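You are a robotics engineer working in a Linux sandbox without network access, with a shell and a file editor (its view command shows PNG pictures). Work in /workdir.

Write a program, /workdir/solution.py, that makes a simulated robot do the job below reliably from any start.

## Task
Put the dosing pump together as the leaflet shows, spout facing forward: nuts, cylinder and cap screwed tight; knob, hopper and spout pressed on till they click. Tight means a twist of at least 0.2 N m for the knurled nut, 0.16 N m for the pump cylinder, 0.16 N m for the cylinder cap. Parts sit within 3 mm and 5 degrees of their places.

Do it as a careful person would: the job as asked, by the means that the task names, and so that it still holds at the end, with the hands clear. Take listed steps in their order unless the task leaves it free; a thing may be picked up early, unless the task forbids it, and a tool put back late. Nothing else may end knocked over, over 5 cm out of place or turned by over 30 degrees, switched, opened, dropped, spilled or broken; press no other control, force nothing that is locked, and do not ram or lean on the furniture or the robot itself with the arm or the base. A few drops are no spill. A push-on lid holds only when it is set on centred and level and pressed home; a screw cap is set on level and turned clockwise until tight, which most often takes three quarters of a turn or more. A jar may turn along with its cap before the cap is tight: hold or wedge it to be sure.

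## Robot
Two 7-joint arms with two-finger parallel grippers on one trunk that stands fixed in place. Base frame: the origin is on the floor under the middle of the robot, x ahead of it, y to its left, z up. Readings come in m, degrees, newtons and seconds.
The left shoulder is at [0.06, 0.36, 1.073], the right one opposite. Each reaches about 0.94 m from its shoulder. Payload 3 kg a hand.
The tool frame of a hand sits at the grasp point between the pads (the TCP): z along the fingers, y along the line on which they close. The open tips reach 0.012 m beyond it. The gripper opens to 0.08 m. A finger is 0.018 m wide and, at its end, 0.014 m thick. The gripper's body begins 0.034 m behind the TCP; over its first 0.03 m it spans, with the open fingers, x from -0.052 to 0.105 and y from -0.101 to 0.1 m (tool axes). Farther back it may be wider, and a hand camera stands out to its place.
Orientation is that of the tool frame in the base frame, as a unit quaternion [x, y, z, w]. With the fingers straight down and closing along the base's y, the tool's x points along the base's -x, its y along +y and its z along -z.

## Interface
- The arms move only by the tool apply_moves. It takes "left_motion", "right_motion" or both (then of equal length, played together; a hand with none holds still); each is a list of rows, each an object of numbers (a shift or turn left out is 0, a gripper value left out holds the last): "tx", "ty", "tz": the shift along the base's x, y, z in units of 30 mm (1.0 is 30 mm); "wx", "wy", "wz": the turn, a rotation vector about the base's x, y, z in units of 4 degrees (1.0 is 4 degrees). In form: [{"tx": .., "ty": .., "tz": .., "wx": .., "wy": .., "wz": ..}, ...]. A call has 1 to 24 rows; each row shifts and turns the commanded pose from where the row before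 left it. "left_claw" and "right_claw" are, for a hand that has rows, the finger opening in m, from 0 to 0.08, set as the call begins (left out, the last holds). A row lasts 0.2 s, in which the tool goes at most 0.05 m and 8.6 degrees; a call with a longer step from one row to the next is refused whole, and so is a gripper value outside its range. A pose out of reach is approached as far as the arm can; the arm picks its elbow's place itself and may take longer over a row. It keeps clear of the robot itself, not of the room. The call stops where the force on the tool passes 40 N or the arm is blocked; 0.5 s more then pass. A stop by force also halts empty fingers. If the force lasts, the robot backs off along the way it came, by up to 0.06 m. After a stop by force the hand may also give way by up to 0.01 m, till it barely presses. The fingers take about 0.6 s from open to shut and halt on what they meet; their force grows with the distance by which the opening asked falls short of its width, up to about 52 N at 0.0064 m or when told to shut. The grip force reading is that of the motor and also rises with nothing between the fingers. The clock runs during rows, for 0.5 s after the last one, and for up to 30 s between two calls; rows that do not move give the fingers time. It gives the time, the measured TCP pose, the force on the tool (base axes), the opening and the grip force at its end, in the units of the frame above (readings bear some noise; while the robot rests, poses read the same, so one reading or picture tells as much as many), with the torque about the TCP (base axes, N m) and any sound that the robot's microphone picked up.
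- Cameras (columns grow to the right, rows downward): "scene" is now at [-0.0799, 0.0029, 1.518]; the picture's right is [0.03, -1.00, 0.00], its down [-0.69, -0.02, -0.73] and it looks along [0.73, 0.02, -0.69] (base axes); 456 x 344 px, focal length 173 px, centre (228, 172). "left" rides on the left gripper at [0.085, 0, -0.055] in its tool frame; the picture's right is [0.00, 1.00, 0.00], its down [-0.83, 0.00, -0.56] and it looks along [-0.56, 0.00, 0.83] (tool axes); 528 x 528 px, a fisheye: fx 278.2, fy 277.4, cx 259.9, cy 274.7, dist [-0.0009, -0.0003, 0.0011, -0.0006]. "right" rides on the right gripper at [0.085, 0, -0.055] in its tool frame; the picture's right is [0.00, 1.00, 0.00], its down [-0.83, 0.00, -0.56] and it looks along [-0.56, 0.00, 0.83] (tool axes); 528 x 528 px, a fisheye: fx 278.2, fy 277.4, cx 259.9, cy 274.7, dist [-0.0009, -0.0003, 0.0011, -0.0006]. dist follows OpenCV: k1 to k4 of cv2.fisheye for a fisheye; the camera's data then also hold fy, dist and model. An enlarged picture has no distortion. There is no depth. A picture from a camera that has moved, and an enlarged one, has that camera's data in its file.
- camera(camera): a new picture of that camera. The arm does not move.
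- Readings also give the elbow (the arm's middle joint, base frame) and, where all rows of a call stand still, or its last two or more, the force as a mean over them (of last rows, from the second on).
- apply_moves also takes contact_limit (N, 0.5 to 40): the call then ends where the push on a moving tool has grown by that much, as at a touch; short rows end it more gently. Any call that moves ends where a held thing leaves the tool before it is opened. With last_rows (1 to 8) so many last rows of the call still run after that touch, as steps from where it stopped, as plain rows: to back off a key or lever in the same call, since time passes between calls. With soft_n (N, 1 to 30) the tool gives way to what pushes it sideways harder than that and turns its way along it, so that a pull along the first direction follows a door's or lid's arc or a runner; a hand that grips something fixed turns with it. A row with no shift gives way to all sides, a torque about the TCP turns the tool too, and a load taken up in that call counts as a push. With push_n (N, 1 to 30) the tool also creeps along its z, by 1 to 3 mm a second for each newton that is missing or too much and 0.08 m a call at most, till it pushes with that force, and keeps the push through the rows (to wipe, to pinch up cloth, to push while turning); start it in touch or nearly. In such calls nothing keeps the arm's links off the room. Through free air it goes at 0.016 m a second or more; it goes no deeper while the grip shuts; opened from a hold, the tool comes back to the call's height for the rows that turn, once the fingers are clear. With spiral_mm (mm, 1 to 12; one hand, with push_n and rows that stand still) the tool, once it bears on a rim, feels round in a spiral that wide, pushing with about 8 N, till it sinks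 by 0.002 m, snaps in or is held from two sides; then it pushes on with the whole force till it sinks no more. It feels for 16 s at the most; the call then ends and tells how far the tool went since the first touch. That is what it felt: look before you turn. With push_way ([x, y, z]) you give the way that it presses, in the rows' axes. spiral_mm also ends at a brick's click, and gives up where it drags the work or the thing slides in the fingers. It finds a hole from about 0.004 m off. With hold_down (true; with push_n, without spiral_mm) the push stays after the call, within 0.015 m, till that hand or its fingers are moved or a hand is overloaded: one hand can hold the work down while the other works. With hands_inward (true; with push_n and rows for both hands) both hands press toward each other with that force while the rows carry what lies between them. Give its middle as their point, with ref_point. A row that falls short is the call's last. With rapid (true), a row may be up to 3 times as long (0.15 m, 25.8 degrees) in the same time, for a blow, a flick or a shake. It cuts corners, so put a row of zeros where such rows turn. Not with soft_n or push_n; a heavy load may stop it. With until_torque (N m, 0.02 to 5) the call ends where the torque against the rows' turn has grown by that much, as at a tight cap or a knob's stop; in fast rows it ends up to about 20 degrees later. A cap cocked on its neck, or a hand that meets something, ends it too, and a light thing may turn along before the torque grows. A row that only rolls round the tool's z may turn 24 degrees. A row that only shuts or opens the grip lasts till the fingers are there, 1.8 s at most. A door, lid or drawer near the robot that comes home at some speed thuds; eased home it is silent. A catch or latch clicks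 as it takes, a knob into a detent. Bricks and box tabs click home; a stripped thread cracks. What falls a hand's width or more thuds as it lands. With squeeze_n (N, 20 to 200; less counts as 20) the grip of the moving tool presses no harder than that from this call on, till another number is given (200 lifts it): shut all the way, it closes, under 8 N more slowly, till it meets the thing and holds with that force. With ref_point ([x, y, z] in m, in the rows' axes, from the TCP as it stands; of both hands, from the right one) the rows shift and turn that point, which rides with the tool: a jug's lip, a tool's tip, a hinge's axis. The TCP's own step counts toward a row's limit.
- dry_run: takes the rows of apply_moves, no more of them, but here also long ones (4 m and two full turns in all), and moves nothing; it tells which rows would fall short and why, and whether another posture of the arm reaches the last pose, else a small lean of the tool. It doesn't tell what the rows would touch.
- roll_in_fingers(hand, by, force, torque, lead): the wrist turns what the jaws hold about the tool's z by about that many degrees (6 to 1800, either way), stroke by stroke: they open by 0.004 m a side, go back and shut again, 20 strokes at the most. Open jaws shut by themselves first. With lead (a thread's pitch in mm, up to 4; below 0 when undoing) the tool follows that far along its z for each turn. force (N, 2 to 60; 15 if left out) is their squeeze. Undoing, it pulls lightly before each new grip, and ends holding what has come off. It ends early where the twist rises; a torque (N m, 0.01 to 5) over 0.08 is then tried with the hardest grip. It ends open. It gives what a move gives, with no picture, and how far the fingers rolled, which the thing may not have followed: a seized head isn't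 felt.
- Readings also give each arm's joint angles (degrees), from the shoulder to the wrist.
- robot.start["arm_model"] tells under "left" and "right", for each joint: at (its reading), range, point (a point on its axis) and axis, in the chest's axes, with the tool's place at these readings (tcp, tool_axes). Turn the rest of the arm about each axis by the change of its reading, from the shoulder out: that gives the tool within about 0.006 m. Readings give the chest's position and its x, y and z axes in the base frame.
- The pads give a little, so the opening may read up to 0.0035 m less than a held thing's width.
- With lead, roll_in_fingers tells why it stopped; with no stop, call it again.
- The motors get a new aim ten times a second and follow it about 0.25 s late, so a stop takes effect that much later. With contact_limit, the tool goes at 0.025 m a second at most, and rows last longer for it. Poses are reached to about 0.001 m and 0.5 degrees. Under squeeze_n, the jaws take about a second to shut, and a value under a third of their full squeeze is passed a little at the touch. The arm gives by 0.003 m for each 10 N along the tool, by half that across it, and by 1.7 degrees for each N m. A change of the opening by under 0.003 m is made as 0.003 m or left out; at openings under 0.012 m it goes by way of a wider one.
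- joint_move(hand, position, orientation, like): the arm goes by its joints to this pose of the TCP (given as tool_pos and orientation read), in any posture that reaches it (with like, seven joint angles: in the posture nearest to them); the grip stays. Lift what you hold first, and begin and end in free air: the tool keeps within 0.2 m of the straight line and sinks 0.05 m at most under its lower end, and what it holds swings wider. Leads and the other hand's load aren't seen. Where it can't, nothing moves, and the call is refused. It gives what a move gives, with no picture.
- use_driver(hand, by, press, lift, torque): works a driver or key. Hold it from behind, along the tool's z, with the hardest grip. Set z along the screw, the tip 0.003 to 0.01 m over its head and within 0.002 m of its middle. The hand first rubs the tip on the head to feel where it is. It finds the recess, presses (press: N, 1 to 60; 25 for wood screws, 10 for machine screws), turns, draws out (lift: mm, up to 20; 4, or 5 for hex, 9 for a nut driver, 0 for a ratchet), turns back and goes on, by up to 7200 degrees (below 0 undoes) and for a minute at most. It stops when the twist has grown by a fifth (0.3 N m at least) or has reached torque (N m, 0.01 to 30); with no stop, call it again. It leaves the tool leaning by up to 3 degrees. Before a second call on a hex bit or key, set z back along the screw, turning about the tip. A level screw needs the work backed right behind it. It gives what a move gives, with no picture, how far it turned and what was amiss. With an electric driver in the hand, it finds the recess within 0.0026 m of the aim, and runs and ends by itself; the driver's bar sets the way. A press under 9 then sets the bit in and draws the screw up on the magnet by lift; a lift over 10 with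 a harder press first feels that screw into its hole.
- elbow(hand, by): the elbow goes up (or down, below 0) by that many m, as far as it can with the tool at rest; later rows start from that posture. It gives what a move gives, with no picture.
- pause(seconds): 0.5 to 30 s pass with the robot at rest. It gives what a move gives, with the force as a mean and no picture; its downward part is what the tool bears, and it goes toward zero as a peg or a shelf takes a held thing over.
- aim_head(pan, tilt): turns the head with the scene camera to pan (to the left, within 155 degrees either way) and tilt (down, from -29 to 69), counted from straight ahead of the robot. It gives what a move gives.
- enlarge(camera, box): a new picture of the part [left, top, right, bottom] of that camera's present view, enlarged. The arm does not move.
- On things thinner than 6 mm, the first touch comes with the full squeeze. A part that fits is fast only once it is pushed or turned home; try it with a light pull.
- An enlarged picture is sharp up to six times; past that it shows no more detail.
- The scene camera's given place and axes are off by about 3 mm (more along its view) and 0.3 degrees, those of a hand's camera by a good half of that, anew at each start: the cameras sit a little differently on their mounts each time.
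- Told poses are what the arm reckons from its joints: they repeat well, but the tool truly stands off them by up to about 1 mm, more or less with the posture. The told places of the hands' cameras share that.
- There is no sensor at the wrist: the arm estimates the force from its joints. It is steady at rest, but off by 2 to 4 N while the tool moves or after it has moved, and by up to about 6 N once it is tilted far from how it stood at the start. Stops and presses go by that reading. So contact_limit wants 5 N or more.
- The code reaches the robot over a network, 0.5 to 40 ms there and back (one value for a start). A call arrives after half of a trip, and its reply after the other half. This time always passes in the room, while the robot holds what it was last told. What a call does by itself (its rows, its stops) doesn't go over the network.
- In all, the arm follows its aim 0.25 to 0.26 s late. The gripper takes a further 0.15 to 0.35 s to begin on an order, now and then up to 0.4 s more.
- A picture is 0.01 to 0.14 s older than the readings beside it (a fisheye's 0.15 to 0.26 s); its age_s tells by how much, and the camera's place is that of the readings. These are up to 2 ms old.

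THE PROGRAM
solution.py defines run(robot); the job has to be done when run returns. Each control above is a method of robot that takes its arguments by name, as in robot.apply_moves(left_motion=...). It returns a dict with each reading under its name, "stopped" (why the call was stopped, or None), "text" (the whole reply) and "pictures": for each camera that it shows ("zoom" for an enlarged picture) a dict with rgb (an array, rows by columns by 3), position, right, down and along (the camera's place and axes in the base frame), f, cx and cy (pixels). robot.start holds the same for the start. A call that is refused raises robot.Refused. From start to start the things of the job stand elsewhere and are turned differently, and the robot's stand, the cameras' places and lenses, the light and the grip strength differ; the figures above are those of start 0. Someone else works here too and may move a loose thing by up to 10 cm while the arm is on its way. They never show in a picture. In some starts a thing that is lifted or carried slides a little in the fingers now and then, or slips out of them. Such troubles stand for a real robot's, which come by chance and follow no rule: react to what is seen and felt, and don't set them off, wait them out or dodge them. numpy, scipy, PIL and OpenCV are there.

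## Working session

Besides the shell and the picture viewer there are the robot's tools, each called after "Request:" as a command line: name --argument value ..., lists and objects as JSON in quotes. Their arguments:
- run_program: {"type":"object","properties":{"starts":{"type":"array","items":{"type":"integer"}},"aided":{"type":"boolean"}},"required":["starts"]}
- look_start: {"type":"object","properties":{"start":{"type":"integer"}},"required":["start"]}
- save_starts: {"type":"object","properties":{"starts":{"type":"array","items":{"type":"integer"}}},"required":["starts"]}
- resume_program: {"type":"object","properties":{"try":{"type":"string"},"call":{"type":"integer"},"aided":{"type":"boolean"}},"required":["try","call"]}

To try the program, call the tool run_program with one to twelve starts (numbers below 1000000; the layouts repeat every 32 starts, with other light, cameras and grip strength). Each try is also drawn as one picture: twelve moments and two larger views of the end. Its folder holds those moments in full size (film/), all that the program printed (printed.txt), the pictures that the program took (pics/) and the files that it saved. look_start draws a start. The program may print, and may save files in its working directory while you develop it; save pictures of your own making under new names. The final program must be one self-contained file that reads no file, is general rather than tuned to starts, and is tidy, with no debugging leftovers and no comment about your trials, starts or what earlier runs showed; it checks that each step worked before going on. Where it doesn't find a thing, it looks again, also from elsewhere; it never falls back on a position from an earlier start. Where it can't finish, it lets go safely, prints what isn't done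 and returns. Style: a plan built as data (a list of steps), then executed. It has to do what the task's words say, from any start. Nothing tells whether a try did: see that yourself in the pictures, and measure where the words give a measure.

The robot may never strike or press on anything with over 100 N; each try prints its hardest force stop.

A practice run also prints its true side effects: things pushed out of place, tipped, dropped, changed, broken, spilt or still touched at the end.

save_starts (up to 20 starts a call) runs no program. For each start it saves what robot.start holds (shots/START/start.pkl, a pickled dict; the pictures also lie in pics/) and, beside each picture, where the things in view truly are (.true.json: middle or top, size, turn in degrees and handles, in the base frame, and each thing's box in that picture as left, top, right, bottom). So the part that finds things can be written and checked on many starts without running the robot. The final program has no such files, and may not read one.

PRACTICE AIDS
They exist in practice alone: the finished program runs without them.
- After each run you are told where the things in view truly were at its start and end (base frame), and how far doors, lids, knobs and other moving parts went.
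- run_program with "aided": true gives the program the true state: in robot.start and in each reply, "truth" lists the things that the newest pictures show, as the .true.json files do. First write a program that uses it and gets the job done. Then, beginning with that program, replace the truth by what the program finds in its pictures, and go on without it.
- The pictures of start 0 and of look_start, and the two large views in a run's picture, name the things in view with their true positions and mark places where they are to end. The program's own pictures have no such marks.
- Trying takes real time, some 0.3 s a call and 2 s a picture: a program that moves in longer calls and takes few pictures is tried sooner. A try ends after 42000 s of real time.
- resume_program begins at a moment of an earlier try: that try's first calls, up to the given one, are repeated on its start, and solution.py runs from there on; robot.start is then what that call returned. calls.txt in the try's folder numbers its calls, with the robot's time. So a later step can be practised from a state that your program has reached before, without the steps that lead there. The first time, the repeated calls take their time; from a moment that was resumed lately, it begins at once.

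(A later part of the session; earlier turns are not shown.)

```bash
cd /workdir && cat dev/p2_arm.py
```

```text
# ---------------------------------------------------------------- the arms

DOWN = np.diag([-1.0, 1.0, -1.0])
ROW_KEYS = ("tx", "ty", "tz", "wx", "wy", "wz")
HOPELESS = 20.0  # drawbacks from which on a pose is not used


class Setback(Exception):
    """Something went wrong that another attempt may mend."""


class Lost(Exception):
    """A part can't be found anywhere."""


def pointing(yaw, lean=0.0):
    """The tool's rotation with the fingers down, leaning by lean toward the bearing yaw."""
    return turn("z", yaw) @ turn("y", -lean) @ DOWN


def heading(poses):
    return np.degrees(np.arctan2(-poses[..., 0, 1], poses[..., 1, 1]))


def lean_of(pose):
    forward, _, upward = turn("z", -heading(pose)) @ pose[:3, 2]
    return float(np.degrees(np.arctan2(forward, -upward)))


def raised(pose, height):
    return frame(UP * height) @ pose


def drawn_back(poses, distance):
    """Tool poses, each moved backward along its fingers."""
    result = np.array(poses)
    result[..., :3, 3] -= np.asarray(distance)[..., None] * poses[..., :3, 2]
    return result


def difference(start, end):
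    """The shift (m) and the rotation vector (degrees), in base axes, from one pose to another."""
    return end[:3, 3] - start[:3, 3], np.degrees(Rotation.from_matrix(end[:3, :3] @ start[:3, :3].T).as_rotvec())


def carried(poses, points):
    """The points as each of several poses carries them."""
    return np.einsum("nij,pj->npi", poses[:, :3, :3], points) + poses[:, None, :3, 3]


def lattice(xs, ys, zs):
    return np.stack(np.meshgrid(xs, ys, zs), -1).reshape(-1, 3) * MM


def finger_points(width):
    inner = width / 2 / MM
    return np.vstack([lattice((-9, 0, 9), np.outer((-1, 1), (inner, inner + 14 + 0.3 * (12 - z))), z)
                      for z in (12, -3, -18, -33)])


@dataclass
class Gripper:
    """The fingers and the palm, as a shape that hides things from the hand's camera."""
    width: float

    def contains(self, points):
        x, y, z = np.moveaxis(points, -1, 0)
        depth = np.abs(y) - self.width / 2
        fingers = (np.abs(x) < 0.011) & (z < 0.013) & (depth > -0.0005) & (depth < 0.016 + 0.3 * (0.012 - z))
        return fingers | ((np.abs(x) < 0.023) & (np.abs(y) < 0.103) & (z < -0.033))


BODY_POINTS = np.vstack([lattice((-21, -10, 0, 10, 21), np.linspace(-101, 101, 21), -34),
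                         lattice((-21, 21), np.linspace(-101, 101, 21), (-50, -66, -82, -100)),
                         lattice((-53, -40, -28), (-16, 0, 16), (-44, -80)),
                         lattice((35, 50, 68, 86, 105), (-15, 0, 15), (-40, -80)),
                         (circle(6)[:, None] * 48 - UP * np.array([[130], [190], [250]])).reshape(-1, 3) * MM])


def beside_and_above(points, posts):
    """How far points are from the sides, and over the tops, of upright posts (rows of x, y, radius, top)."""
    offsets = points[..., None, :] - posts[:, [0, 1, 3]]
    return np.hypot(offsets[..., 0], offsets[..., 1]) - posts[:, 2], offsets[..., 2]


def gaps(points, posts):
    """How far each set of points keeps from the posts."""
    beside, above = beside_and_above(points, posts)
    apart_both_ways = (beside > 0) & (above > 0)
    return np.where(apart_both_ways, np.hypot(beside, above), np.maximum(beside, above)).min((-1, -2), initial=1.0)


def lack(value, wanted, unit):
    """A cost that grows with how far a value falls short of what is wanted."""
    return (np.maximum(wanted - value, 0) / unit) ** 2


def crowding(gap, wanted):
    """The cost of a tight spot; it rises steeply where things would collide."""
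    return 16 * lack(gap, wanted, wanted) + lack(gap, -MM, 0.6 * MM)


def strain(roll):
    """The cost of a wrist that is turned this far from the middle of its range."""
    return lack(-np.abs(wrapped(roll)), -125, 6)


def resemblance(poses, snag):
    """The cost of tool poses that are like one in which something went wrong."""
    near = np.linalg.norm(poses[:, :2, 3] - snag[:2, 3], axis=1) < 30 * MM
    cosines = (poses[:, :3, :3] * snag[:3, :3]).sum(1)
    return near * (1.5 + 2.5 * cosines[:, 1] ** 12 + 2 * np.maximum(cosines[:, 0], 0) ** 12)


class Hand:
    """One arm with its gripper and camera; the bench tells what it has to keep clear of."""

    def __init__(self, robot, side, bench):
        self.robot, self.side, self.bench = robot, side, bench
        self.sign = 1 if side == "left" else -1
        self.shoulder = np.array([0.06, 0.36 * self.sign, 1.073])
        self.clicked = False
        self.read(robot.start)
        self.aim = self.pose.copy()
        self.lens = Picture(robot.start["pictures"][side])
        self.camera = inverse(self.pose) @ self.lens.pose
        self.white = np.ones(3)
        self.load = None

    def read(self, reply):
        rotation = Rotation.from_quat(reply[f"{self.side}_orientation"]).as_matrix()
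        self.pose = frame(reply[f"{self.side}_tool_pos"], rotation)
        self.force = np.array(reply[f"{self.side}_force"])
        self.width = reply[f"{self.side}_width"]
        self.wrist = self.sign * (reply[f"{self.side}_joint angles"][6] + 45)
        self.clicked |= "snap" in str(reply.get("heard"))
        return reply

    # ---- what the arm can do

    def easy_yaw(self, places):
        """The tool's yaw that leaves the wrist in the middle of its range."""
        offsets = places - self.shoulder
        return np.degrees(np.arctan2(offsets[..., 1], offsets[..., 0])) - 45 * self.sign

    def roll(self, poses):
        return wrapped(heading(poses) - self.easy_yaw(poses[..., :3, 3]))

    def reach_to_spare(self, poses):
        along = poses[..., :3, 2]
        flange = poses[..., :3, 3] - 0.207 * along - self.shoulder
        return 0.719 - np.hypot((flange * along).sum(-1), np.linalg.norm(np.cross(flange, along), axis=-1) - 0.088)

    def within_reach(self, pose):
        """The pose, drawn in toward the shoulder as far as need be."""
        inward = (self.shoulder - place_of(pose)) * (1, 1, 0)
        for _ in range(3):
            pose = frame(inward / np.linalg.norm(inward) * max(0, 4 * MM - self.reach_to_spare(pose))) @ pose
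        return pose

    def drawbacks(self, poses, width, posts, watched=None):
        """A cost for each tool pose: for a stretched arm, a wrung wrist, tight spots, a blocked view, past setbacks."""
        body, outward = carried(poses, BODY_POINTS), poses[:, :2, 3] - self.shoulder[:2]
        low, high = body.min((0, 1)), body.max((0, 1))
        posts = posts[(np.abs(posts[:, :2] - (low + high)[:2] / 2) < (high - low)[:2] / 2 + 0.04).all(1)]
        pointing_out = (poses[:, :2, 2] * outward).sum(1) / np.linalg.norm(outward, axis=1)
        reach = np.minimum(self.reach_to_spare(poses), self.reach_to_spare(raised(poses, 0.18)) + 5 * MM)
        cost = (lack(reach, 16 * MM, 3.3 * MM) + strain(self.roll(poses)) + lack(-pointing_out, -0.65, 0.01)
                + 1.4 * crowding(gaps(body, posts), 10 * MM) + 3 * crowding(self.bench.headroom(body), 10 * MM)
                + 0.7 * crowding(gaps(carried(poses, finger_points(width)), posts), 5 * MM))
        if watched is not None:
            eyes = (poses @ self.camera)[:, None, :3, 3] + 25 * MM * UP
            cost += 4 * (gaps(eyes + (watched - eyes) * np.linspace(0, 0.7, 12)[:, None], posts) < 3 * MM)
        return cost + sum(resemblance(poses, snag) for snag in self.bench.snags[-3:])

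    # ---- moving

    def play(self, rows, claw=None, firmly=False, **options):
        """Plays rows and tells whether they were stopped; a stop that wasn't asked for is a setback."""
        may_stop = firmly or any(name in options for name in ("contact_limit", "until_torque", "push_n"))
        if claw is not None:
            options[f"{self.side}_claw"] = float(np.clip(claw, 0, 0.08))
        for first in range(0, len(rows), 24):
            reply = self.read(self.robot.apply_moves(**{f"{self.side}_motion": rows[first:first + 24]}, **options))
            stop = reply["stopped"] or ("the arm fell short" if "out of reach" in reply["text"] else None)
            if stop:
                self.aim = self.pose.copy()
                if not may_stop or "left the tool" in stop:
                    raise Setback(stop)
                return True
        return False

    def move(self, *poses, stride=0.035, still=0, **options):
        """Goes through the poses on straight lines."""
        rows = []
        for pose in poses:
            shift, rotation = difference(self.aim, pose)
            count = max(1, int(np.ceil(max(np.linalg.norm(shift) / stride, np.linalg.norm(rotation) / 8.3))))
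            marks = np.round(np.linspace(0 * shift, shift, count + 1), 4)  # the arm takes shifts to 0.1 mm
            rows += [dict(zip(ROW_KEYS, np.r_[step / 0.03, rotation / 4 / count].tolist()))
                     for step in np.diff(marks, axis=0)]
            self.aim = frame(place_of(self.aim) + marks[-1], pose[:3, :3])
        return self.play(rows + [{}] * still, **options)

    def rise(self, height, **options):
        return self.move(raised(self.aim, height), **options)

    def wiggle(self, depth, radius, pivot=None, **options):
        """Goes down by depth on a star-shaped path, so that what bears on a rim slips off it.

        With a pivot, the tool mostly swings to and fro about that point."""
        start, count, corners = self.aim, 12, []
        for k in range(1, count):
            offset = turn("z", 154 * k) @ (radius, 0, 0)
            change = frame(offset)
            if pivot is not None:
                change = upright(pivot + 0.3 * offset, np.degrees(offset[0] / apart(pivot, start[:, 3]))) @ frame(-pivot)
            corners.append(raised(change @ start, -depth * k / count))
        return self.move(*corners, raised(start, -depth), stride=1.1 * radius, **options)

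    def spin(self, degrees, **options):
        """Sets the fingers, then turns the upright tool clockwise about itself."""
        count = max(1, int(np.ceil(abs(degrees) / 24)))
        self.aim = frame(place_of(self.aim), turn("z", -degrees) @ self.aim[:3, :3])
        return self.play([{}] + [{"wz": float(-degrees / count / 4)}] * count, **options)

    def resume_aim(self):
        """At rest in free air: takes the measured pose for the commanded one if the two have come apart."""
        shift, rotation = difference(self.aim, self.pose)
        if np.linalg.norm(shift) > 1.5 * MM or np.linalg.norm(rotation) > 0.9:
            self.aim = self.pose.copy()

    def route(self, goal, count):
        """Poses straight across from the present aim to the goal, at no height, that keep the wrist in range."""
        ends = [np.r_[pose[:2, 3], 0, self.roll(pose), lean_of(pose)] for pose in (self.aim, goal)]
        return np.array([frame(way[:3], pointing(self.easy_yaw(way[:3]) + way[3], way[4]))
                         for way in np.linspace(*ends, count)])

    def travel(self, goal, **options):
        """Goes up as far as need be, across and down to the goal, and comes to rest there."""
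        points = [BODY_POINTS, finger_points(max(self.width, options.get("claw", 0)))]
        if self.load:
            points.append(moved(self.load.grip, self.load.part.hull()))
        points = carried(self.route(goal, 24), np.vstack(points))
        beside, above = beside_and_above(points, self.bench.posts())
        height = max(TABLE + 50 * MM - points[..., 2].min(), 15 * MM - above[beside < 15 * MM].min(initial=1.0))
        heights = np.maximum(np.linspace(self.aim[2, 3], goal[2, 3], 4), height)
        stations = [self.within_reach(raised(pose, z)) for pose, z in zip(self.route(goal, 4), heights)]
        first = 0 if height > self.aim[2, 3] + 4 * MM else 1
        last = 4 if height > goal[2, 3] + 4 * MM else 3
        self.move(*stations[first:last], self.within_reach(goal), still=2, **options)
        self.resume_aim()

    def settle(self, goal):
        """Goes to a near pose as exactly as the arm can."""
        self.move(goal, stride=0.015, still=1)
        shift, rotation = difference(self.pose, goal)
        if np.linalg.norm(shift) > 1.0 * MM or np.linalg.norm(rotation) > 0.4:
            self.aim = frame(place_of(goal) - 0.7 * shift, Rotation.from_rotvec(-0.7 * rotation, True).as_matrix() @ goal[:3, :3])
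            self.move(goal, still=1)

    def screw_home(self, torque, pitch):
        """Screws on what is between the fingers; tells whether the twist rose to the torque."""
        reply = self.read(self.robot.roll_in_fingers(hand=self.side, by=900, force=40, torque=torque, lead=pitch))
        self.aim = self.pose.copy()
        return "torque asked for" in (reply["stopped"] or "")

    def close_on(self, width, squeeze):
        self.move(claw=0, still=2, squeeze_n=squeeze)
        if abs(self.width - width) > 2.5 * MM:
            raise Setback(f"the jaws shut to {self.width / MM:.0f} mm instead of {width / MM:.0f} mm")

    # ---- seeing

    def picture(self, data):
        return Picture(data, self.pose @ self.camera, self.white).behind([Placed(Gripper(self.width), self.pose)])

    def view(self):
        """The camera's whole view."""
        return self.picture(self.robot.camera(camera=self.side)["pictures"][self.side])

    def closeup(self, points):
        """An enlarged picture that takes in these points."""
        pixels = self.lens.project(points, self.pose @ self.camera)
        low, high = pixels.min(0), pixels.max(0)
        half = float(np.clip((high - low).max() / 2, 44, 190))
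        middle = np.clip((low + high) / 2, half + 1, 527 - half)
        box = [int(round(v)) for v in (*(middle - half), *(middle + half))]
        return self.picture(self.robot.enlarge(camera=self.side, box=box)["pictures"]["zoom"])

    def calibrate(self):
        """Takes the white from the table top, and the camera's seat from where it shows the open fingertips."""
        self.white = np.ones(3)
        view = self.view()
        plan, shown = view.plan(np.arange(0.58, 0.9, 4 * MM), view.eye[1] + np.arange(-0.3, 0.3, 4 * MM), TABLE)
        brightness = plan[shown].sum(1)
        self.white = np.median(plan[shown][brightness > np.median(brightness)], 0)
        picture = self.closeup(moved(self.pose, lattice(9, (-60, 60), (-10, 15))))
        picture.screens = []
        seen = best(fit([picture], fingertips(self.width), frame(depth * picture.pose[:3, 2]) @ self.pose,
                        [3 * MM] * 3 + [0.15] * 3, slide=7 * MM) for depth in np.arange(-10, 11, 2) * MM)
        if seen.score > 0.5:
            self.camera = inverse(seen.pose) @ picture.pose
```

```bash
cd /workdir && sed -n 1,520p dev/p3_job.py
```

```text
# ---------------------------------------------------------------- the parts and the bench

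@dataclass(frozen=True)
class Grip:
    """How a kind of part is held, in mm, N and degrees."""
    height: float        # of the TCP over the part's foot
    width: float         # what the jaws read on it
    squeeze: float
    leans: tuple
    ways: tuple = (0,)   # the tool's yaws on the part
    shift: float = 0.0   # of the TCP from the part's axis, along the way
    spare: float = 10.5  # by how much the fingers may stay short of it
    waists: tuple = ()   # the heights at which it is taken from the side, if not the same

    def holds(self):
        """The tool's poses in the part's frame."""
        return [frame(turn("z", way) @ (self.shift, 0, self.height) * MM, pointing(way, lean) @ turn("z", flip))
                for way in self.ways for lean in self.leans for flip in (0, 180)]


FLAT, LOW, TALL = (0, -10, 10), (0, 10, 20), (0, 10, 20, 30, 40)
GRIPS = {
    "block": Grip(24, 48, 200, FLAT),
    "gasket": Grip(3, 47.4, 20, (0,)),
    "cover": Grip(20, 48, 200, FLAT),
    "hopper": Grip(84, 54.6, 30, TALL, waists=(78,)),
    "knob": Grip(16, 24.7, 30, LOW),
    "spout": Grip(48.5, 18.5, 40, LOW, (45, 135), 5.5),
    "seat": Grip(22, 23, 30, LOW),
    "piston": Grip(85, 9.3, 30, TALL, waists=(50, 70)),
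    "cylinder": Grip(68, 33.4, 30, TALL, waists=(45, 62)),
    "cap": Grip(17, 41, 30, LOW),
    "nut": Grip(16, 27, 30, LOW),
    "ball": Grip(18.5, 14.6, 20, (0,), spare=1),
}
PAIRED = ("seat", "ball", "nut")
# The rests that parts have in their trays: offset along the part, length, breadth and height (mm).
RESTS = {
    "ball": [(0, 24, 24, 5)],
    "spout": [(0, 24, 24, 10)],
    "hopper": [(0, 28, 28, 10)],
    "piston": [(0, 37, 37, 8)],
    "cylinder": [(0, 37, 37, 8)],
    "gasket": [(u, 10, 36, 12) for u in (-75, -25, 25, 75)],
}
STUD_STAGES = (74, 62)  # heights (mm) just under the studs' tips and under the step where their threads end


@dataclass(eq=False)
class Part:
    kind: str
    pose: np.ndarray
    fast: bool = False     # it has clicked home
    stray: bool = False    # it has left its place in the tray, and may rest in any posture
    doubted: bool = False  # its pose is only a guess

    @property
    def model(self):
        return MODELS[self.kind]

    @property
    def fallen(self):
        return tilt_of(self.pose) > 32

    @property
    def opening(self):
        """How wide the jaws are on the way to it."""
        return (GRIPS[self.kind].width + (12 if self.stray else 16 if self.model.length else 21)) * MM

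    def spine(self):
        half = max(self.model.length / 2 - self.model.breadth, 0) / MM
        return lattice(np.linspace(-half, half, 1 + int(half / 10)), 0, 0)

    def core(self, levels):
        """Points in its own frame, on so many levels from its top down, that it keeps within its breadth of."""
        spine = lattice(0, (0, -20, -40), 0) if self.model.nozzle else self.spine()
        return (spine + UP * np.linspace(self.model.height, 0, levels)[:, None, None]).reshape(-1, 3)

    def hull(self):
        return (self.core(2)[:, None] + circle(8) * self.model.breadth).reshape(-1, 3)

    def posts(self, base=np.eye(4)):
        """Upright posts that cover it: rows of x, y, radius and top."""
        pose, breadth = base @ self.pose, self.model.breadth
        slope = np.hypot(*pose[:2, 2])
        core = self.core(1 + int(self.model.height * slope / (10 * MM)) + self.fallen)
        radii = [self.model.shapes[0].radius_near(z, 6 * MM) if self.fallen and self.model.coat else breadth
                 for z in core[:, 2]]
        return [(x, y, radius, z + slope * radius) for (x, y, z), radius in zip(moved(pose, core), radii)]

    def holds(self):
        """The tool's poses, in its frame, in which it could be taken, sorted by how they lean to its axis."""
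        grip = GRIPS[self.kind]
        if not self.fallen:
            turns = np.array([upright((0, 0, 0), yaw) for yaw in np.arange(0, 360, self.model.period or 15)])
            return [turns @ hold for hold in grip.holds()]
        level = inverse(self.pose) @ frame(place_of(self.pose), turn("ZY", (yaw_of(self.pose[:, 2:]), tilt_of(self.pose))))
        turns = np.array([level @ upright((0, 0, 0), yaw) for yaw in range(0, 360, 15)])
        grips = [replace(grip, leans=range(0, 51, 10))]
        grips += [replace(grip, leans=range(55, 121, 5), height=waist) for waist in grip.waists or [grip.height]]
        if self.model.squat:
            grips += [replace(grip, leans=range(125, 181, 5), height=self.model.height / MM - grip.height)]
        return [turns @ hold for each in grips for hold in replace(each, ways=(0,), shift=0).holds()]


@dataclass
class Load:
    part: Part
    grip: np.ndarray  # the part's pose in the tool's frame
    goal: np.ndarray = None  # its pose at home, in the stand's frame, if it is to be mounted
    tries: int = 0


def flat(place):
    return complex(place[0], place[1])


def outside(pose, points, length=MODELS["tray"].length, breadth=2 * MODELS["tray"].breadth):
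    """How far points of the table, given as complex numbers, lie outside a rectangle, such as a tray."""
    local = (points - flat(place_of(pose))) / flat(pose[:, 0])
    return np.maximum(np.abs(local.real) - length / 2, np.abs(local.imag) - breadth / 2)


def around(place, reach):
    return np.array([(place[0] - reach, place[0] + reach), (place[1] - reach, place[1] + reach)])


def group(shapes, paint=()):
    """Shapes that are fitted as one; they lie within the room of the finished pump."""
    return Model(shapes, paint, 0.0, 0.19, 0.06, 0.24)


class Bench:
    """What is known of the things on the table, and how the hands look for them."""

    def __init__(self, robot):
        self.hands = self.left, self.right = Hand(robot, "left", self), Hand(robot, "right", self)
        self.busy = None
        self.stand = None
        self.stand_moved = False
        self.loose = []
        self.fitted = []  # with their poses in the stand's frame
        self.last_seen = {}
        self.snags = []  # the tool's poses at the setbacks of the present step
        self.trays = {}
        self.terraces = []  # low rectangles, each over those before it: pose, length, breadth and top
        self.front, self.back = 0.57, 1.0  # where the table begins, and where the leaflet may begin

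    def site(self, u, height):
        return self.stand @ frame((u * MM, 0, height * MM))

    def posts(self, *without):
        posts = [post for part in self.loose if part not in without for post in part.posts()]
        if self.stand is not None:
            posts += [post for part in self.fitted if part not in without for post in part.posts(self.stand)]
            posts += [(x, y, 4 * MM, z) for x, y, z in moved(self.stand, lattice((-STUD, STUD), 0, 79))]
        return np.array(posts).reshape(-1, 4)

    def assembly(self, without=None):
        parts = [Placed(part.model, part.pose) for part in self.fitted if part is not without]
        return group([MODELS["stand"]] + parts, MODELS["stand"].paint)

    def in_tray(self, place, inset=0.0):
        return any(outside(tray, flat(place)) < -inset for tray in self.trays.values())

    def headroom(self, points):
        """How far each set of points keeps above the table, the leaflet, the trays and the stand's plate."""
        spots = points[..., 0] + 1j * points[..., 1]
        ground = TABLE + 1.8 * np.maximum(spots.real - self.back, 0) * (np.abs(spots.imag) < 0.33)
        plate = [] if self.stand is None else [(self.stand, 244 * MM, 124 * MM, TABLE + MODELS["stand"].face)]
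        for pose, length, breadth, top in self.terraces + plate:
            ground[outside(pose, spots, length, breadth) < 0] = top
        return (points[..., 2] - ground).min(-1)

    def floor(self, place):
        """The height on which a loose part lies there."""
        if self.in_tray(place):
            return TRAY
        if self.stand is None:
            return TABLE
        u, v, _ = np.abs(moved(inverse(self.stand), (*place[:2], 0)))
        layers = [Part("stand", frame())] + self.fitted
        return TABLE + max((part.pose[2, 3] + part.model.face for part in layers
                            if u < part.model.length / 2 and v < part.model.breadth), default=0.0)

    # ---- sharing the room

    def use(self, hand):
        """Gives the room over the table to this hand."""
        if self.busy not in (hand, None):
            self.park(self.busy)
        self.busy = hand
        return hand

    @staticmethod
    def park(hand):
        place = np.array([0.5, 0.42 * hand.sign, 1.0])
        hand.travel(frame(place, pointing(hand.easy_yaw(place) + np.clip(hand.roll(hand.aim), -90, 90))))

    def free_hand(self, spot):
        return self.use(min(self.hands, key=lambda hand: apart(hand.shoulder, spot) + bool(hand.load) - 0.1 * (hand is self.busy)))

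    def lookouts(self, near):
        """Brings a camera over this spot first and then over all the others; after that, again from the side."""
        others = [(x, y) for x in (0.66, 0.84) for y in (-0.45, -0.2, 0.05, 0.3, 0.55)]
        for swing in (0, 90):
            for spot in [near[:2]] + sorted(others, key=lambda spot: apart(spot, near)):
                hand = self.free_hand(spot)
                rotation = pointing(-swing * hand.sign)
                way = spot + 0.04 * rotation[:2, 0] - hand.shoulder[:2]
                way *= min(1.0, 0.76 / np.linalg.norm(way))
                hand.travel(frame((*hand.shoulder[:2] + way, 1.01), rotation), claw=0.08)
                yield hand, around(spot, 0.17)

    # ---- finding

    def note_tray(self, side, picture):
        area = around((0.75, picture.eye[1]), 0.18)
        seen = max((fit([picture], MODELS["tray"], guess @ upright((0, 0, 0), yaw))
                    for guess in upright_guesses(picture, MODELS["tray"], area, TABLE, np.arange(0, 180, 3.0), 3)
                    for yaw in (0, -1.5, 1.5)), key=lambda seen: seen.support * seen.colour ** 2, default=best([]))
        if seen.score < 0.15:
            raise Setback("no tray is in view")
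        self.trays[side] = seen.pose
        self.terraces += [(seen.pose, 281 * MM, 241 * MM, TABLE + 11 * MM), (seen.pose, 264 * MM, 224 * MM, TRAY)]
        return seen.pose

    def note_rests(self, tray):
        for part in self.loose:
            if outside(tray, flat(place_of(part.pose))) < 0:
                pose = part.pose if part.model.length else frame(place_of(part.pose), tray[:3, :3])
                self.terraces += [(pose @ frame((u * MM, 0, 0)), length * MM, breadth * MM, TRAY + height * MM)
                                  for u, length, breadth, height in RESTS.get(part.kind, ())]

    def note_front(self, picture):
        xs = np.arange(0.45, 0.65, 3 * MM)
        plan, shown = picture.plan(xs, picture.eye[1] + np.arange(-0.2, 0.2, 5 * MM), TABLE)
        on_table = (likeness(plan, "table") * shown).mean(1)
        self.front = xs[np.argmax(on_table[4:] - on_table[:-4]) + 2]

    def missing(self, kind):
        known = self.loose + self.fitted + [hand.load.part for hand in self.hands if hand.load]
        return (2 if kind in PAIRED else 1) - sum(part.kind == kind for part in known)

    def tiles(self, hand, area, models, margin):
        """Pictures that show these models anywhere in the area, each with its share of the area."""
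        area[0] = np.clip(area[0], self.front, self.back + 0.05)
        if models[0].length:
            return [(hand.view(), area)]
        heights = np.array([TABLE, TRAY + max(model.height for model in models)]) / MM
        halves = [[(low, (low + high) / 2), ((low + high) / 2, high)] for low, high in area]
        tiles = [np.array([xs, ys]) for xs in halves[0] for ys in halves[1]]
        return [(hand.closeup(lattice(*(tile + (-margin, margin)) / MM, heights)), tile) for tile in tiles]

    def note_parts(self, hand, kinds, tray):
        """Notes the parts of these kinds that stand in a tray."""
        tiles = self.tiles(hand, around(place_of(tray), 0.14), [MODELS[kind] for kind in kinds], 20 * MM)
        for kind in kinds:
            floor = (lambda _: TRAY + 12 * MM) if kind == "gasket" else self.floor
            sightings = [seen for picture, tile in tiles for seen in detect(picture, MODELS[kind], tile, floor)]
            for seen in sorted(sightings, key=lambda seen: -seen.score - 0.25 * self.in_tray(seen.pose[:, 3], 20 * MM)):
                face, posts = moved(seen.pose, UP * MODELS[kind].face), self.posts()
                sight = np.linspace(face, tiles[0][0].eye, 60)
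                if seen.score > 0.3 and gaps(sight, posts[posts[:, 3] > face[2] - 6 * MM]) > 3 * MM and self.missing(kind):
                    self.loose.append(Part(kind, seen.pose))

    def screens(self, place, reach, without=None):
        """The known things within reach of a place, as shapes that may hide others."""
        things = [Placed(part.model, part.pose) for part in self.loose if part is not without]
        things += [] if self.stand is None else [Placed(self.assembly(), self.stand)]
        return [thing for thing in things if apart(place_of(thing.pose), place) < reach + thing.shape.size]

    def detect_unknown(self, pictures, model, area, count):
        """Sightings of a model in any posture within the area, in the room that the known things leave free."""
        screens, posts = self.screens(area.mean(1), (np.ptp(area, axis=1).max() + model.size) / 2), self.posts()
        return detect_stray([picture.behind(screens) for picture in pictures], model, area, self.floor,
                            lambda pose: gaps(middle_of(model, pose)[None], posts) > 0, count)

    def suspects(self, kind):
        """What looks like a part of this kind from each of the lookouts."""
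        model = MODELS[kind]
        for hand, area in self.lookouts(self.last_seen.get(kind, (0.76, 0.35 if model.length else -0.25))):
            sightings = [seen for picture, tile in self.tiles(hand, area, [model], model.size / 2 + 10 * MM)
                         for seen in self.detect_unknown([picture], model, tile, 2) if seen.proves(model, 0.4)]
            for _ in range(3):
                if sightings:
                    pose = best(sightings, "merit").pose
                    sightings = [seen for seen in sightings if apart(*map(partial(middle_of, model), (seen.pose, pose))) > 15 * MM]
                    yield Part(kind, pose, doubted=True)

    def examine(self, part):
        """Looks at a doubted part from two sides, and either measures it or forgets it."""
        model, middle = part.model, middle_of(part.model, part.pose)
        hand, top = self.free_hand(middle), np.r_[middle[:2], self.floor(middle) + model.height + model.length / 3]
        poses = np.array([hand.within_reach(frame(top + over * MM * UP, pointing(yaw)))
                          for over in (45, 85, 130) for yaw in range(0, 360, 15)])
        costs = hand.drawbacks(poses, 0.08, self.posts(part), middle) + poses[:, 2, 3] / (30 * MM)
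        pictures = []
        for _ in range(2):
            pose = poses[np.argmin(costs + np.abs(hand.roll(poses) - hand.wrist) / 150)]
            hand.travel(pose, claw=0.08)
            pictures.append(hand.closeup(middle + circle(8) * (model.size / 2 + 35 * MM)))
            costs += 3 * (1 + poses[:, :3, 0] @ pose[:3, 0]) ** 2
        self.loose.remove(part)
        seen = best(self.detect_unknown(pictures, model, around(middle, 30 * MM), 3), "merit")
        if seen.proves(model):
            plumb = tilt_of(seen.pose) < (1.5 if model.length else 5)
            self.loose.insert(0, Part(part.kind, erected(model, seen.pose) if plumb else seen.pose, stray=True))

    def find(self, kind):
        """A loose part of this kind. Doubts are cleared first, and while one is missing the table is searched."""
        for part in [part for part in self.loose if part.doubted]:
            self.last_seen[part.kind] = middle_of(part.model, part.pose)
            self.examine(part)
        suspects = self.suspects(kind)
        while self.missing(kind):
            suspect = next(suspects, None)
            if suspect is None:
                raise Lost(f"a {kind} is nowhere to be seen")
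            self.loose.append(suspect)
            self.examine(suspect)
        return next(part for part in self.loose if part.kind == kind)

    def lose(self, kind, pose):
        """Notes that a part has gone from this pose, and may have fallen."""
        middle = middle_of(MODELS[kind], pose)
        below = resting(MODELS[kind], np.r_[middle[:2], self.floor(middle)], levelled(pose)[:3, :3])
        self.loose.insert(0, Part(kind, below, doubted=True))

    def fit_stand(self, picture, guess, without=None):
        """Fits the stand with what is on it, from a few turns of the guess."""
        model, spread = self.assembly(without), (5 * MM, 5 * MM, 0.3 * MM, 0.02, 0.02, 2)
        return max((fit([picture], model, guess @ upright((0, 0, 0), yaw), spread, 6 * MM) for yaw in (0, -1.6, 1.6)),
                   key=lambda seen: seen.support)

    def find_stand(self):
        known = [] if self.stand is None else [self.stand]
        for hand, area in self.lookouts(place_of(known[0]) if known else (0.75, 0.06)):
            picture = hand.view()
            poses = known + upright_guesses(picture, MODELS["stand"], area, TABLE, np.arange(0, 360, 4.0), 3)
            seen = best(self.fit_stand(picture, pose) for pose in poses)
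            if seen.score > 0.35:
                self.stand, self.stand_moved = upright((*seen.pose[:2, 3], TABLE), yaw_of(seen.pose)), False
                return
        raise Setback("the stand is nowhere to be seen")

    # ---- measuring from close by

    def measure_loose(self, hand, part):
        """Measures a part from over it."""
        model, before = part.model, part.pose
        picture, middle = hand.closeup(model.box(before, 20 * MM)), middle_of(model, before)
        if part.stray:
            seen = fit([picture.behind(self.screens(middle, model.size / 2, part))], model.all_over(), before,
                       (2 * MM, 2 * MM, 0.2 * MM, 0.2, 0.2, 1), 3 * MM, frame(middle))
            found = seen.proves(model, 0.4)
        else:
            yaws = yaw_of(before) + np.arange(-12, 13, 4)
            seen = best(detect(picture, model, around(middle, 20 * MM), lambda _: before[2, 3], yaws, 2)
                        + [fit([picture], model, before)])
            seen.pose[2, 3], found = before[2, 3], seen.score > 0.33
        pose = turned_like(model, seen.pose, before)
        if not found or apart(middle, middle_of(model, pose)) > 8 * MM or np.linalg.norm(difference(before, pose)[1]) > 14:
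            raise Setback(f"the {part.kind} is not where it was")
        part.pose = pose

    @staticmethod
    def measure_load(hand):
        """Measures how the part sits in the fingers, where it may have slid or swung."""
        model, guess = hand.load.part.model, hand.pose @ hand.load.grip
        picture = hand.closeup(model.box(guess, 12 * MM))
        tilt = 2.5 if hand.load.part.stray else max(0.3, model.height / (80 * MM))
        if model.length:
            spread = (3 * MM, 0.5 * MM, 3 * MM, 0.3, 3, 0.5)
            changes = [(0, 0, z * MM, 0, swing, 0) for z in (0, -4, -8) for swing in (0, -3, 3)]
        else:
            spread = (2 * MM, 2 * MM, 0.05 * MM, tilt, tilt, 3 if model.period else 1e-3)
            changes = [(0, 0, z * MM, 0, 0, 0) for z in (0, 2, 3, 4, *range(-2, -11, -1))]

        def merit(seen):
            shift = (place_of(seen.pose) - place_of(guess)) / MM
            return seen.support - 0.08 * np.hypot(*shift[:2]) - 0.05 * (abs(shift[2]) > 1.5)

        seen = max((fit([picture], model, guess @ twist(change), spread, 2 * MM) for change in changes), key=merit)
        if seen.support < 0.25:
            raise Setback(f"the {hand.load.part.kind} can't be made out in the fingers")
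        hand.load.grip = inverse(hand.pose) @ aim_nozzle(picture, model, seen, 25).pose

    def measure_stand(self, hand, points, without=None):
        """Measures the stand, with what is on it, by the edges near these points; gives the picture."""
        picture = hand.closeup(points)
        if hand.load:
            picture.screens.append(Placed(hand.load.part.model, hand.pose @ hand.load.grip))
        if without:
            picture.screens.append(Placed(without.model, self.stand @ without.pose))
        seen = self.fit_stand(picture, self.stand, without)
        if seen.support < 0.33:
            self.stand_moved = True
            raise Setback("the stand is not where it was")
        self.stand = upright((*seen.pose[:2, 3], TABLE), yaw_of(seen.pose))
        return picture

    def inspect(self, hand, part):
        """Where a part truly sits on the stand, from over it; None if it isn't there."""
        self.measure_stand(hand, part.model.box(self.stand @ part.pose, 18 * MM), without=part)
        model, expected = part.model, self.stand @ part.pose
        picture = hand.closeup(model.box(expected, 18 * MM))
        if part.kind == "ball":
            crown = replace(model, paint=model.paint[:1])
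            return expected if colour_agreement(picture, crown, expected) > 0.15 else None
        picture.screens.append(Placed(self.assembly(part), self.stand))
        spread = (MM, MM, 3 * MM, 1, 3 if model.length else 1, 3 if model.period else 1e-3)
        changes = [(0, 0, z * MM, 0, swing, 0) for z in (0, 4, 8, 13, 19, 26)
                   for swing in ((0, -3, 3) if model.length and z else (0,))]
        seen = max((fit([picture], model, expected @ twist(change), spread, 3 * MM) for change in changes),
                   key=lambda seen: seen.support - 0.05 * apart(place_of(seen.pose), place_of(expected)) / MM)
        seen = aim_nozzle(picture, model, seen, 35)
        return seen.pose if seen.support > (0.45 if seen.colour > 0.3 else 0.6) else None

    # ---- after a setback

    def recover(self):
        """Frees the working hand, notes where a load that it has lost may be, and finds the stand if need be."""
        hand = self.busy
        if hand is None:
            return
        load = hand.load
        self.snags.append(hand.pose)
        if load and abs(hand.width - GRIPS[load.part.kind].width * MM) > 3 * MM:
            pose, hand.load = hand.pose @ load.grip, None
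            if load.goal is not None and alike(pose, self.stand @ load.goal, 30 * MM, 20):
                self.fitted.append(Part(load.part.kind, load.goal))
            else:
                self.lose(load.part.kind, pose)
        if not hand.load:
            hand.move(claw=hand.width + 12 * MM, still=1)
        hand.move(hand.within_reach(raised(hand.pose, 30 * MM)), contact_limit=20, still=2)
        hand.resume_aim()
        if self.stand_moved:
            self.find_stand()


# ---------------------------------------------------------------- taking parts up and setting them down

def shortfall(bench, part, poses):
    """How far the fingers have to stay back from these poses to keep clear of the ground."""
    tips = np.vstack([finger_points(width)[:12] for width in (part.opening, GRIPS[part.kind].width * MM)])
    back = np.zeros(len(poses))
    for _ in range(2):
        lacking = 1.2 * MM - bench.headroom(carried(drawn_back(poses, back), tips))
        back += np.maximum(lacking, 0) / np.maximum(-poses[:, 2, 2], 0.3)
    return back


def cost_of_taking(bench, hand, part, holds, posts):
    poses, grip = part.pose @ holds, GRIPS[part.kind]
    back = shortfall(bench, part, poses)
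    cost = hand.drawbacks(drawn_back(poses, back), part.opening, posts, moved(part.pose, UP * part.model.face))
    return cost + (back / (7 * MM)) ** 2 + lack(-back, -grip.spare * MM, 0.4 * MM) + np.abs(hand.roll(poses) - hand.wrist) / 200


def pick_up(bench, hand, part, hold):
    """Takes a part up; if that fails, its pose is in doubt."""
    grip = GRIPS[part.kind]
    over = 110 if part.model.length else 60 if part.fallen else 45
    bench.use(hand).travel(raised(part.pose @ hold, over * MM), claw=part.opening)
    part.doubted = True
    bench.measure_loose(hand, part)
    grasp = drawn_back(part.pose @ hold, shortfall(bench, part, (part.pose @ hold)[None])[0])
    near = frame(15 * MM * (UP - grasp[2, 1] * grasp[:3, 1])) @ grasp
    hand.move(raised(near, (30 if part.stray else 15) * MM))
    hand.move(near, grasp, contact_limit=8)
    if (place_of(part.pose @ hold) - place_of(hand.pose)) @ grasp[:3, 2] > (grip.spare + 2.5) * MM:
        raise Setback(f"the fingers met something on the way to the {part.kind}")
    hand.close_on(grip.width * MM, grip.squeeze)
    held = inverse(hand.pose) @ part.pose
    held[1, 3] -= moved(held, UP * hold[2, 3])[1]
    bench.loose.remove(part)
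    hand.load = Load(part, held)
    hand.rise(20 * MM, stride=10 * MM)


def free_spots(bench, hand, part):
    """The roomiest flat places in and between the trays that the hand reaches, with a cost for each."""
    cell, (right, left) = 5 * MM, sorted(tray[1, 3] for tray in bench.trays.values())
    xs, ys = np.arange(bench.front, bench.back, cell), np.arange(right - 0.18, left + 0.18, cell)
    grid = np.stack(np.broadcast_arrays(xs[:, None], ys[None, :], 0.0), -1)
    ground, spots = -bench.headroom(grid[:, :, None]), grid[..., 0] + 1j * grid[..., 1]
    in_tray = np.min([outside(tray, spots) for tray in bench.trays.values()], 0) < 0
    free = (ground < TRAY + MM) & (in_tray | ((right < ys) & (ys < left)))
    for x, y, radius, _ in bench.posts(part):
        free &= np.abs(spots - complex(x, y)) > radius + 8 * MM
    room = cell * cv2.distanceTransform(np.pad(free, 1).astype(np.uint8), cv2.DIST_L2, 5)[1:-1, 1:-1] - part.model.breadth
    cost = (lack(room, 30 * MM, 12 * MM) + lack(room, 8 * MM, MM) + 1.0 * ~in_tray - room / (50 * MM)
            + lack(-np.abs(spots - flat(hand.shoulder)), -0.68, 35 * MM) + ~in_tray * lack(xs - bench.front, 0.1, 0.02)[:, None])
    found = []
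    for _ in range(16 if part.model.length else 6):
        index = np.unravel_index(np.argmin(cost), cost.shape)
        found.append((grid[index] + UP * ground[index], cost[index]))
        cost[np.abs(spots - spots[index]) < 40 * MM] = np.inf
    return found


def way_down(bench, hand, part, grip, spots):
    """The cost and the tool's pose of the best way to let go of a part that is held so.

    It is to stand; where the hand can't lean far enough for that, it is laid with its top toward the arm."""
    model, posts, width = part.model, bench.posts(part), (GRIPS[part.kind].width + 10) * MM
    erect = np.degrees(np.arctan2(-grip[0, 2], -grip[2, 2]))
    places = np.array([upright(place, yaw) for place, _ in spots for yaw in range(0, 360, 15)])
    fixed = np.repeat([cost for _, cost in spots], 24)
    options = [(np.inf, None)]
    for lying in (0, -90, 90) if model.coat else (0,):
        for slant in (0, -8, 8, -16, 16, -24, 24) if model.squat and model.coat else (0,):
            lean = wrapped(erect + lying + slant)
            if not -82 < lean < 35 or abs(lean) > abs(lean - slant):
                continue
            poses = places @ resting(model, np.zeros(3), pointing(0, lean) @ grip[:3, :3])
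```

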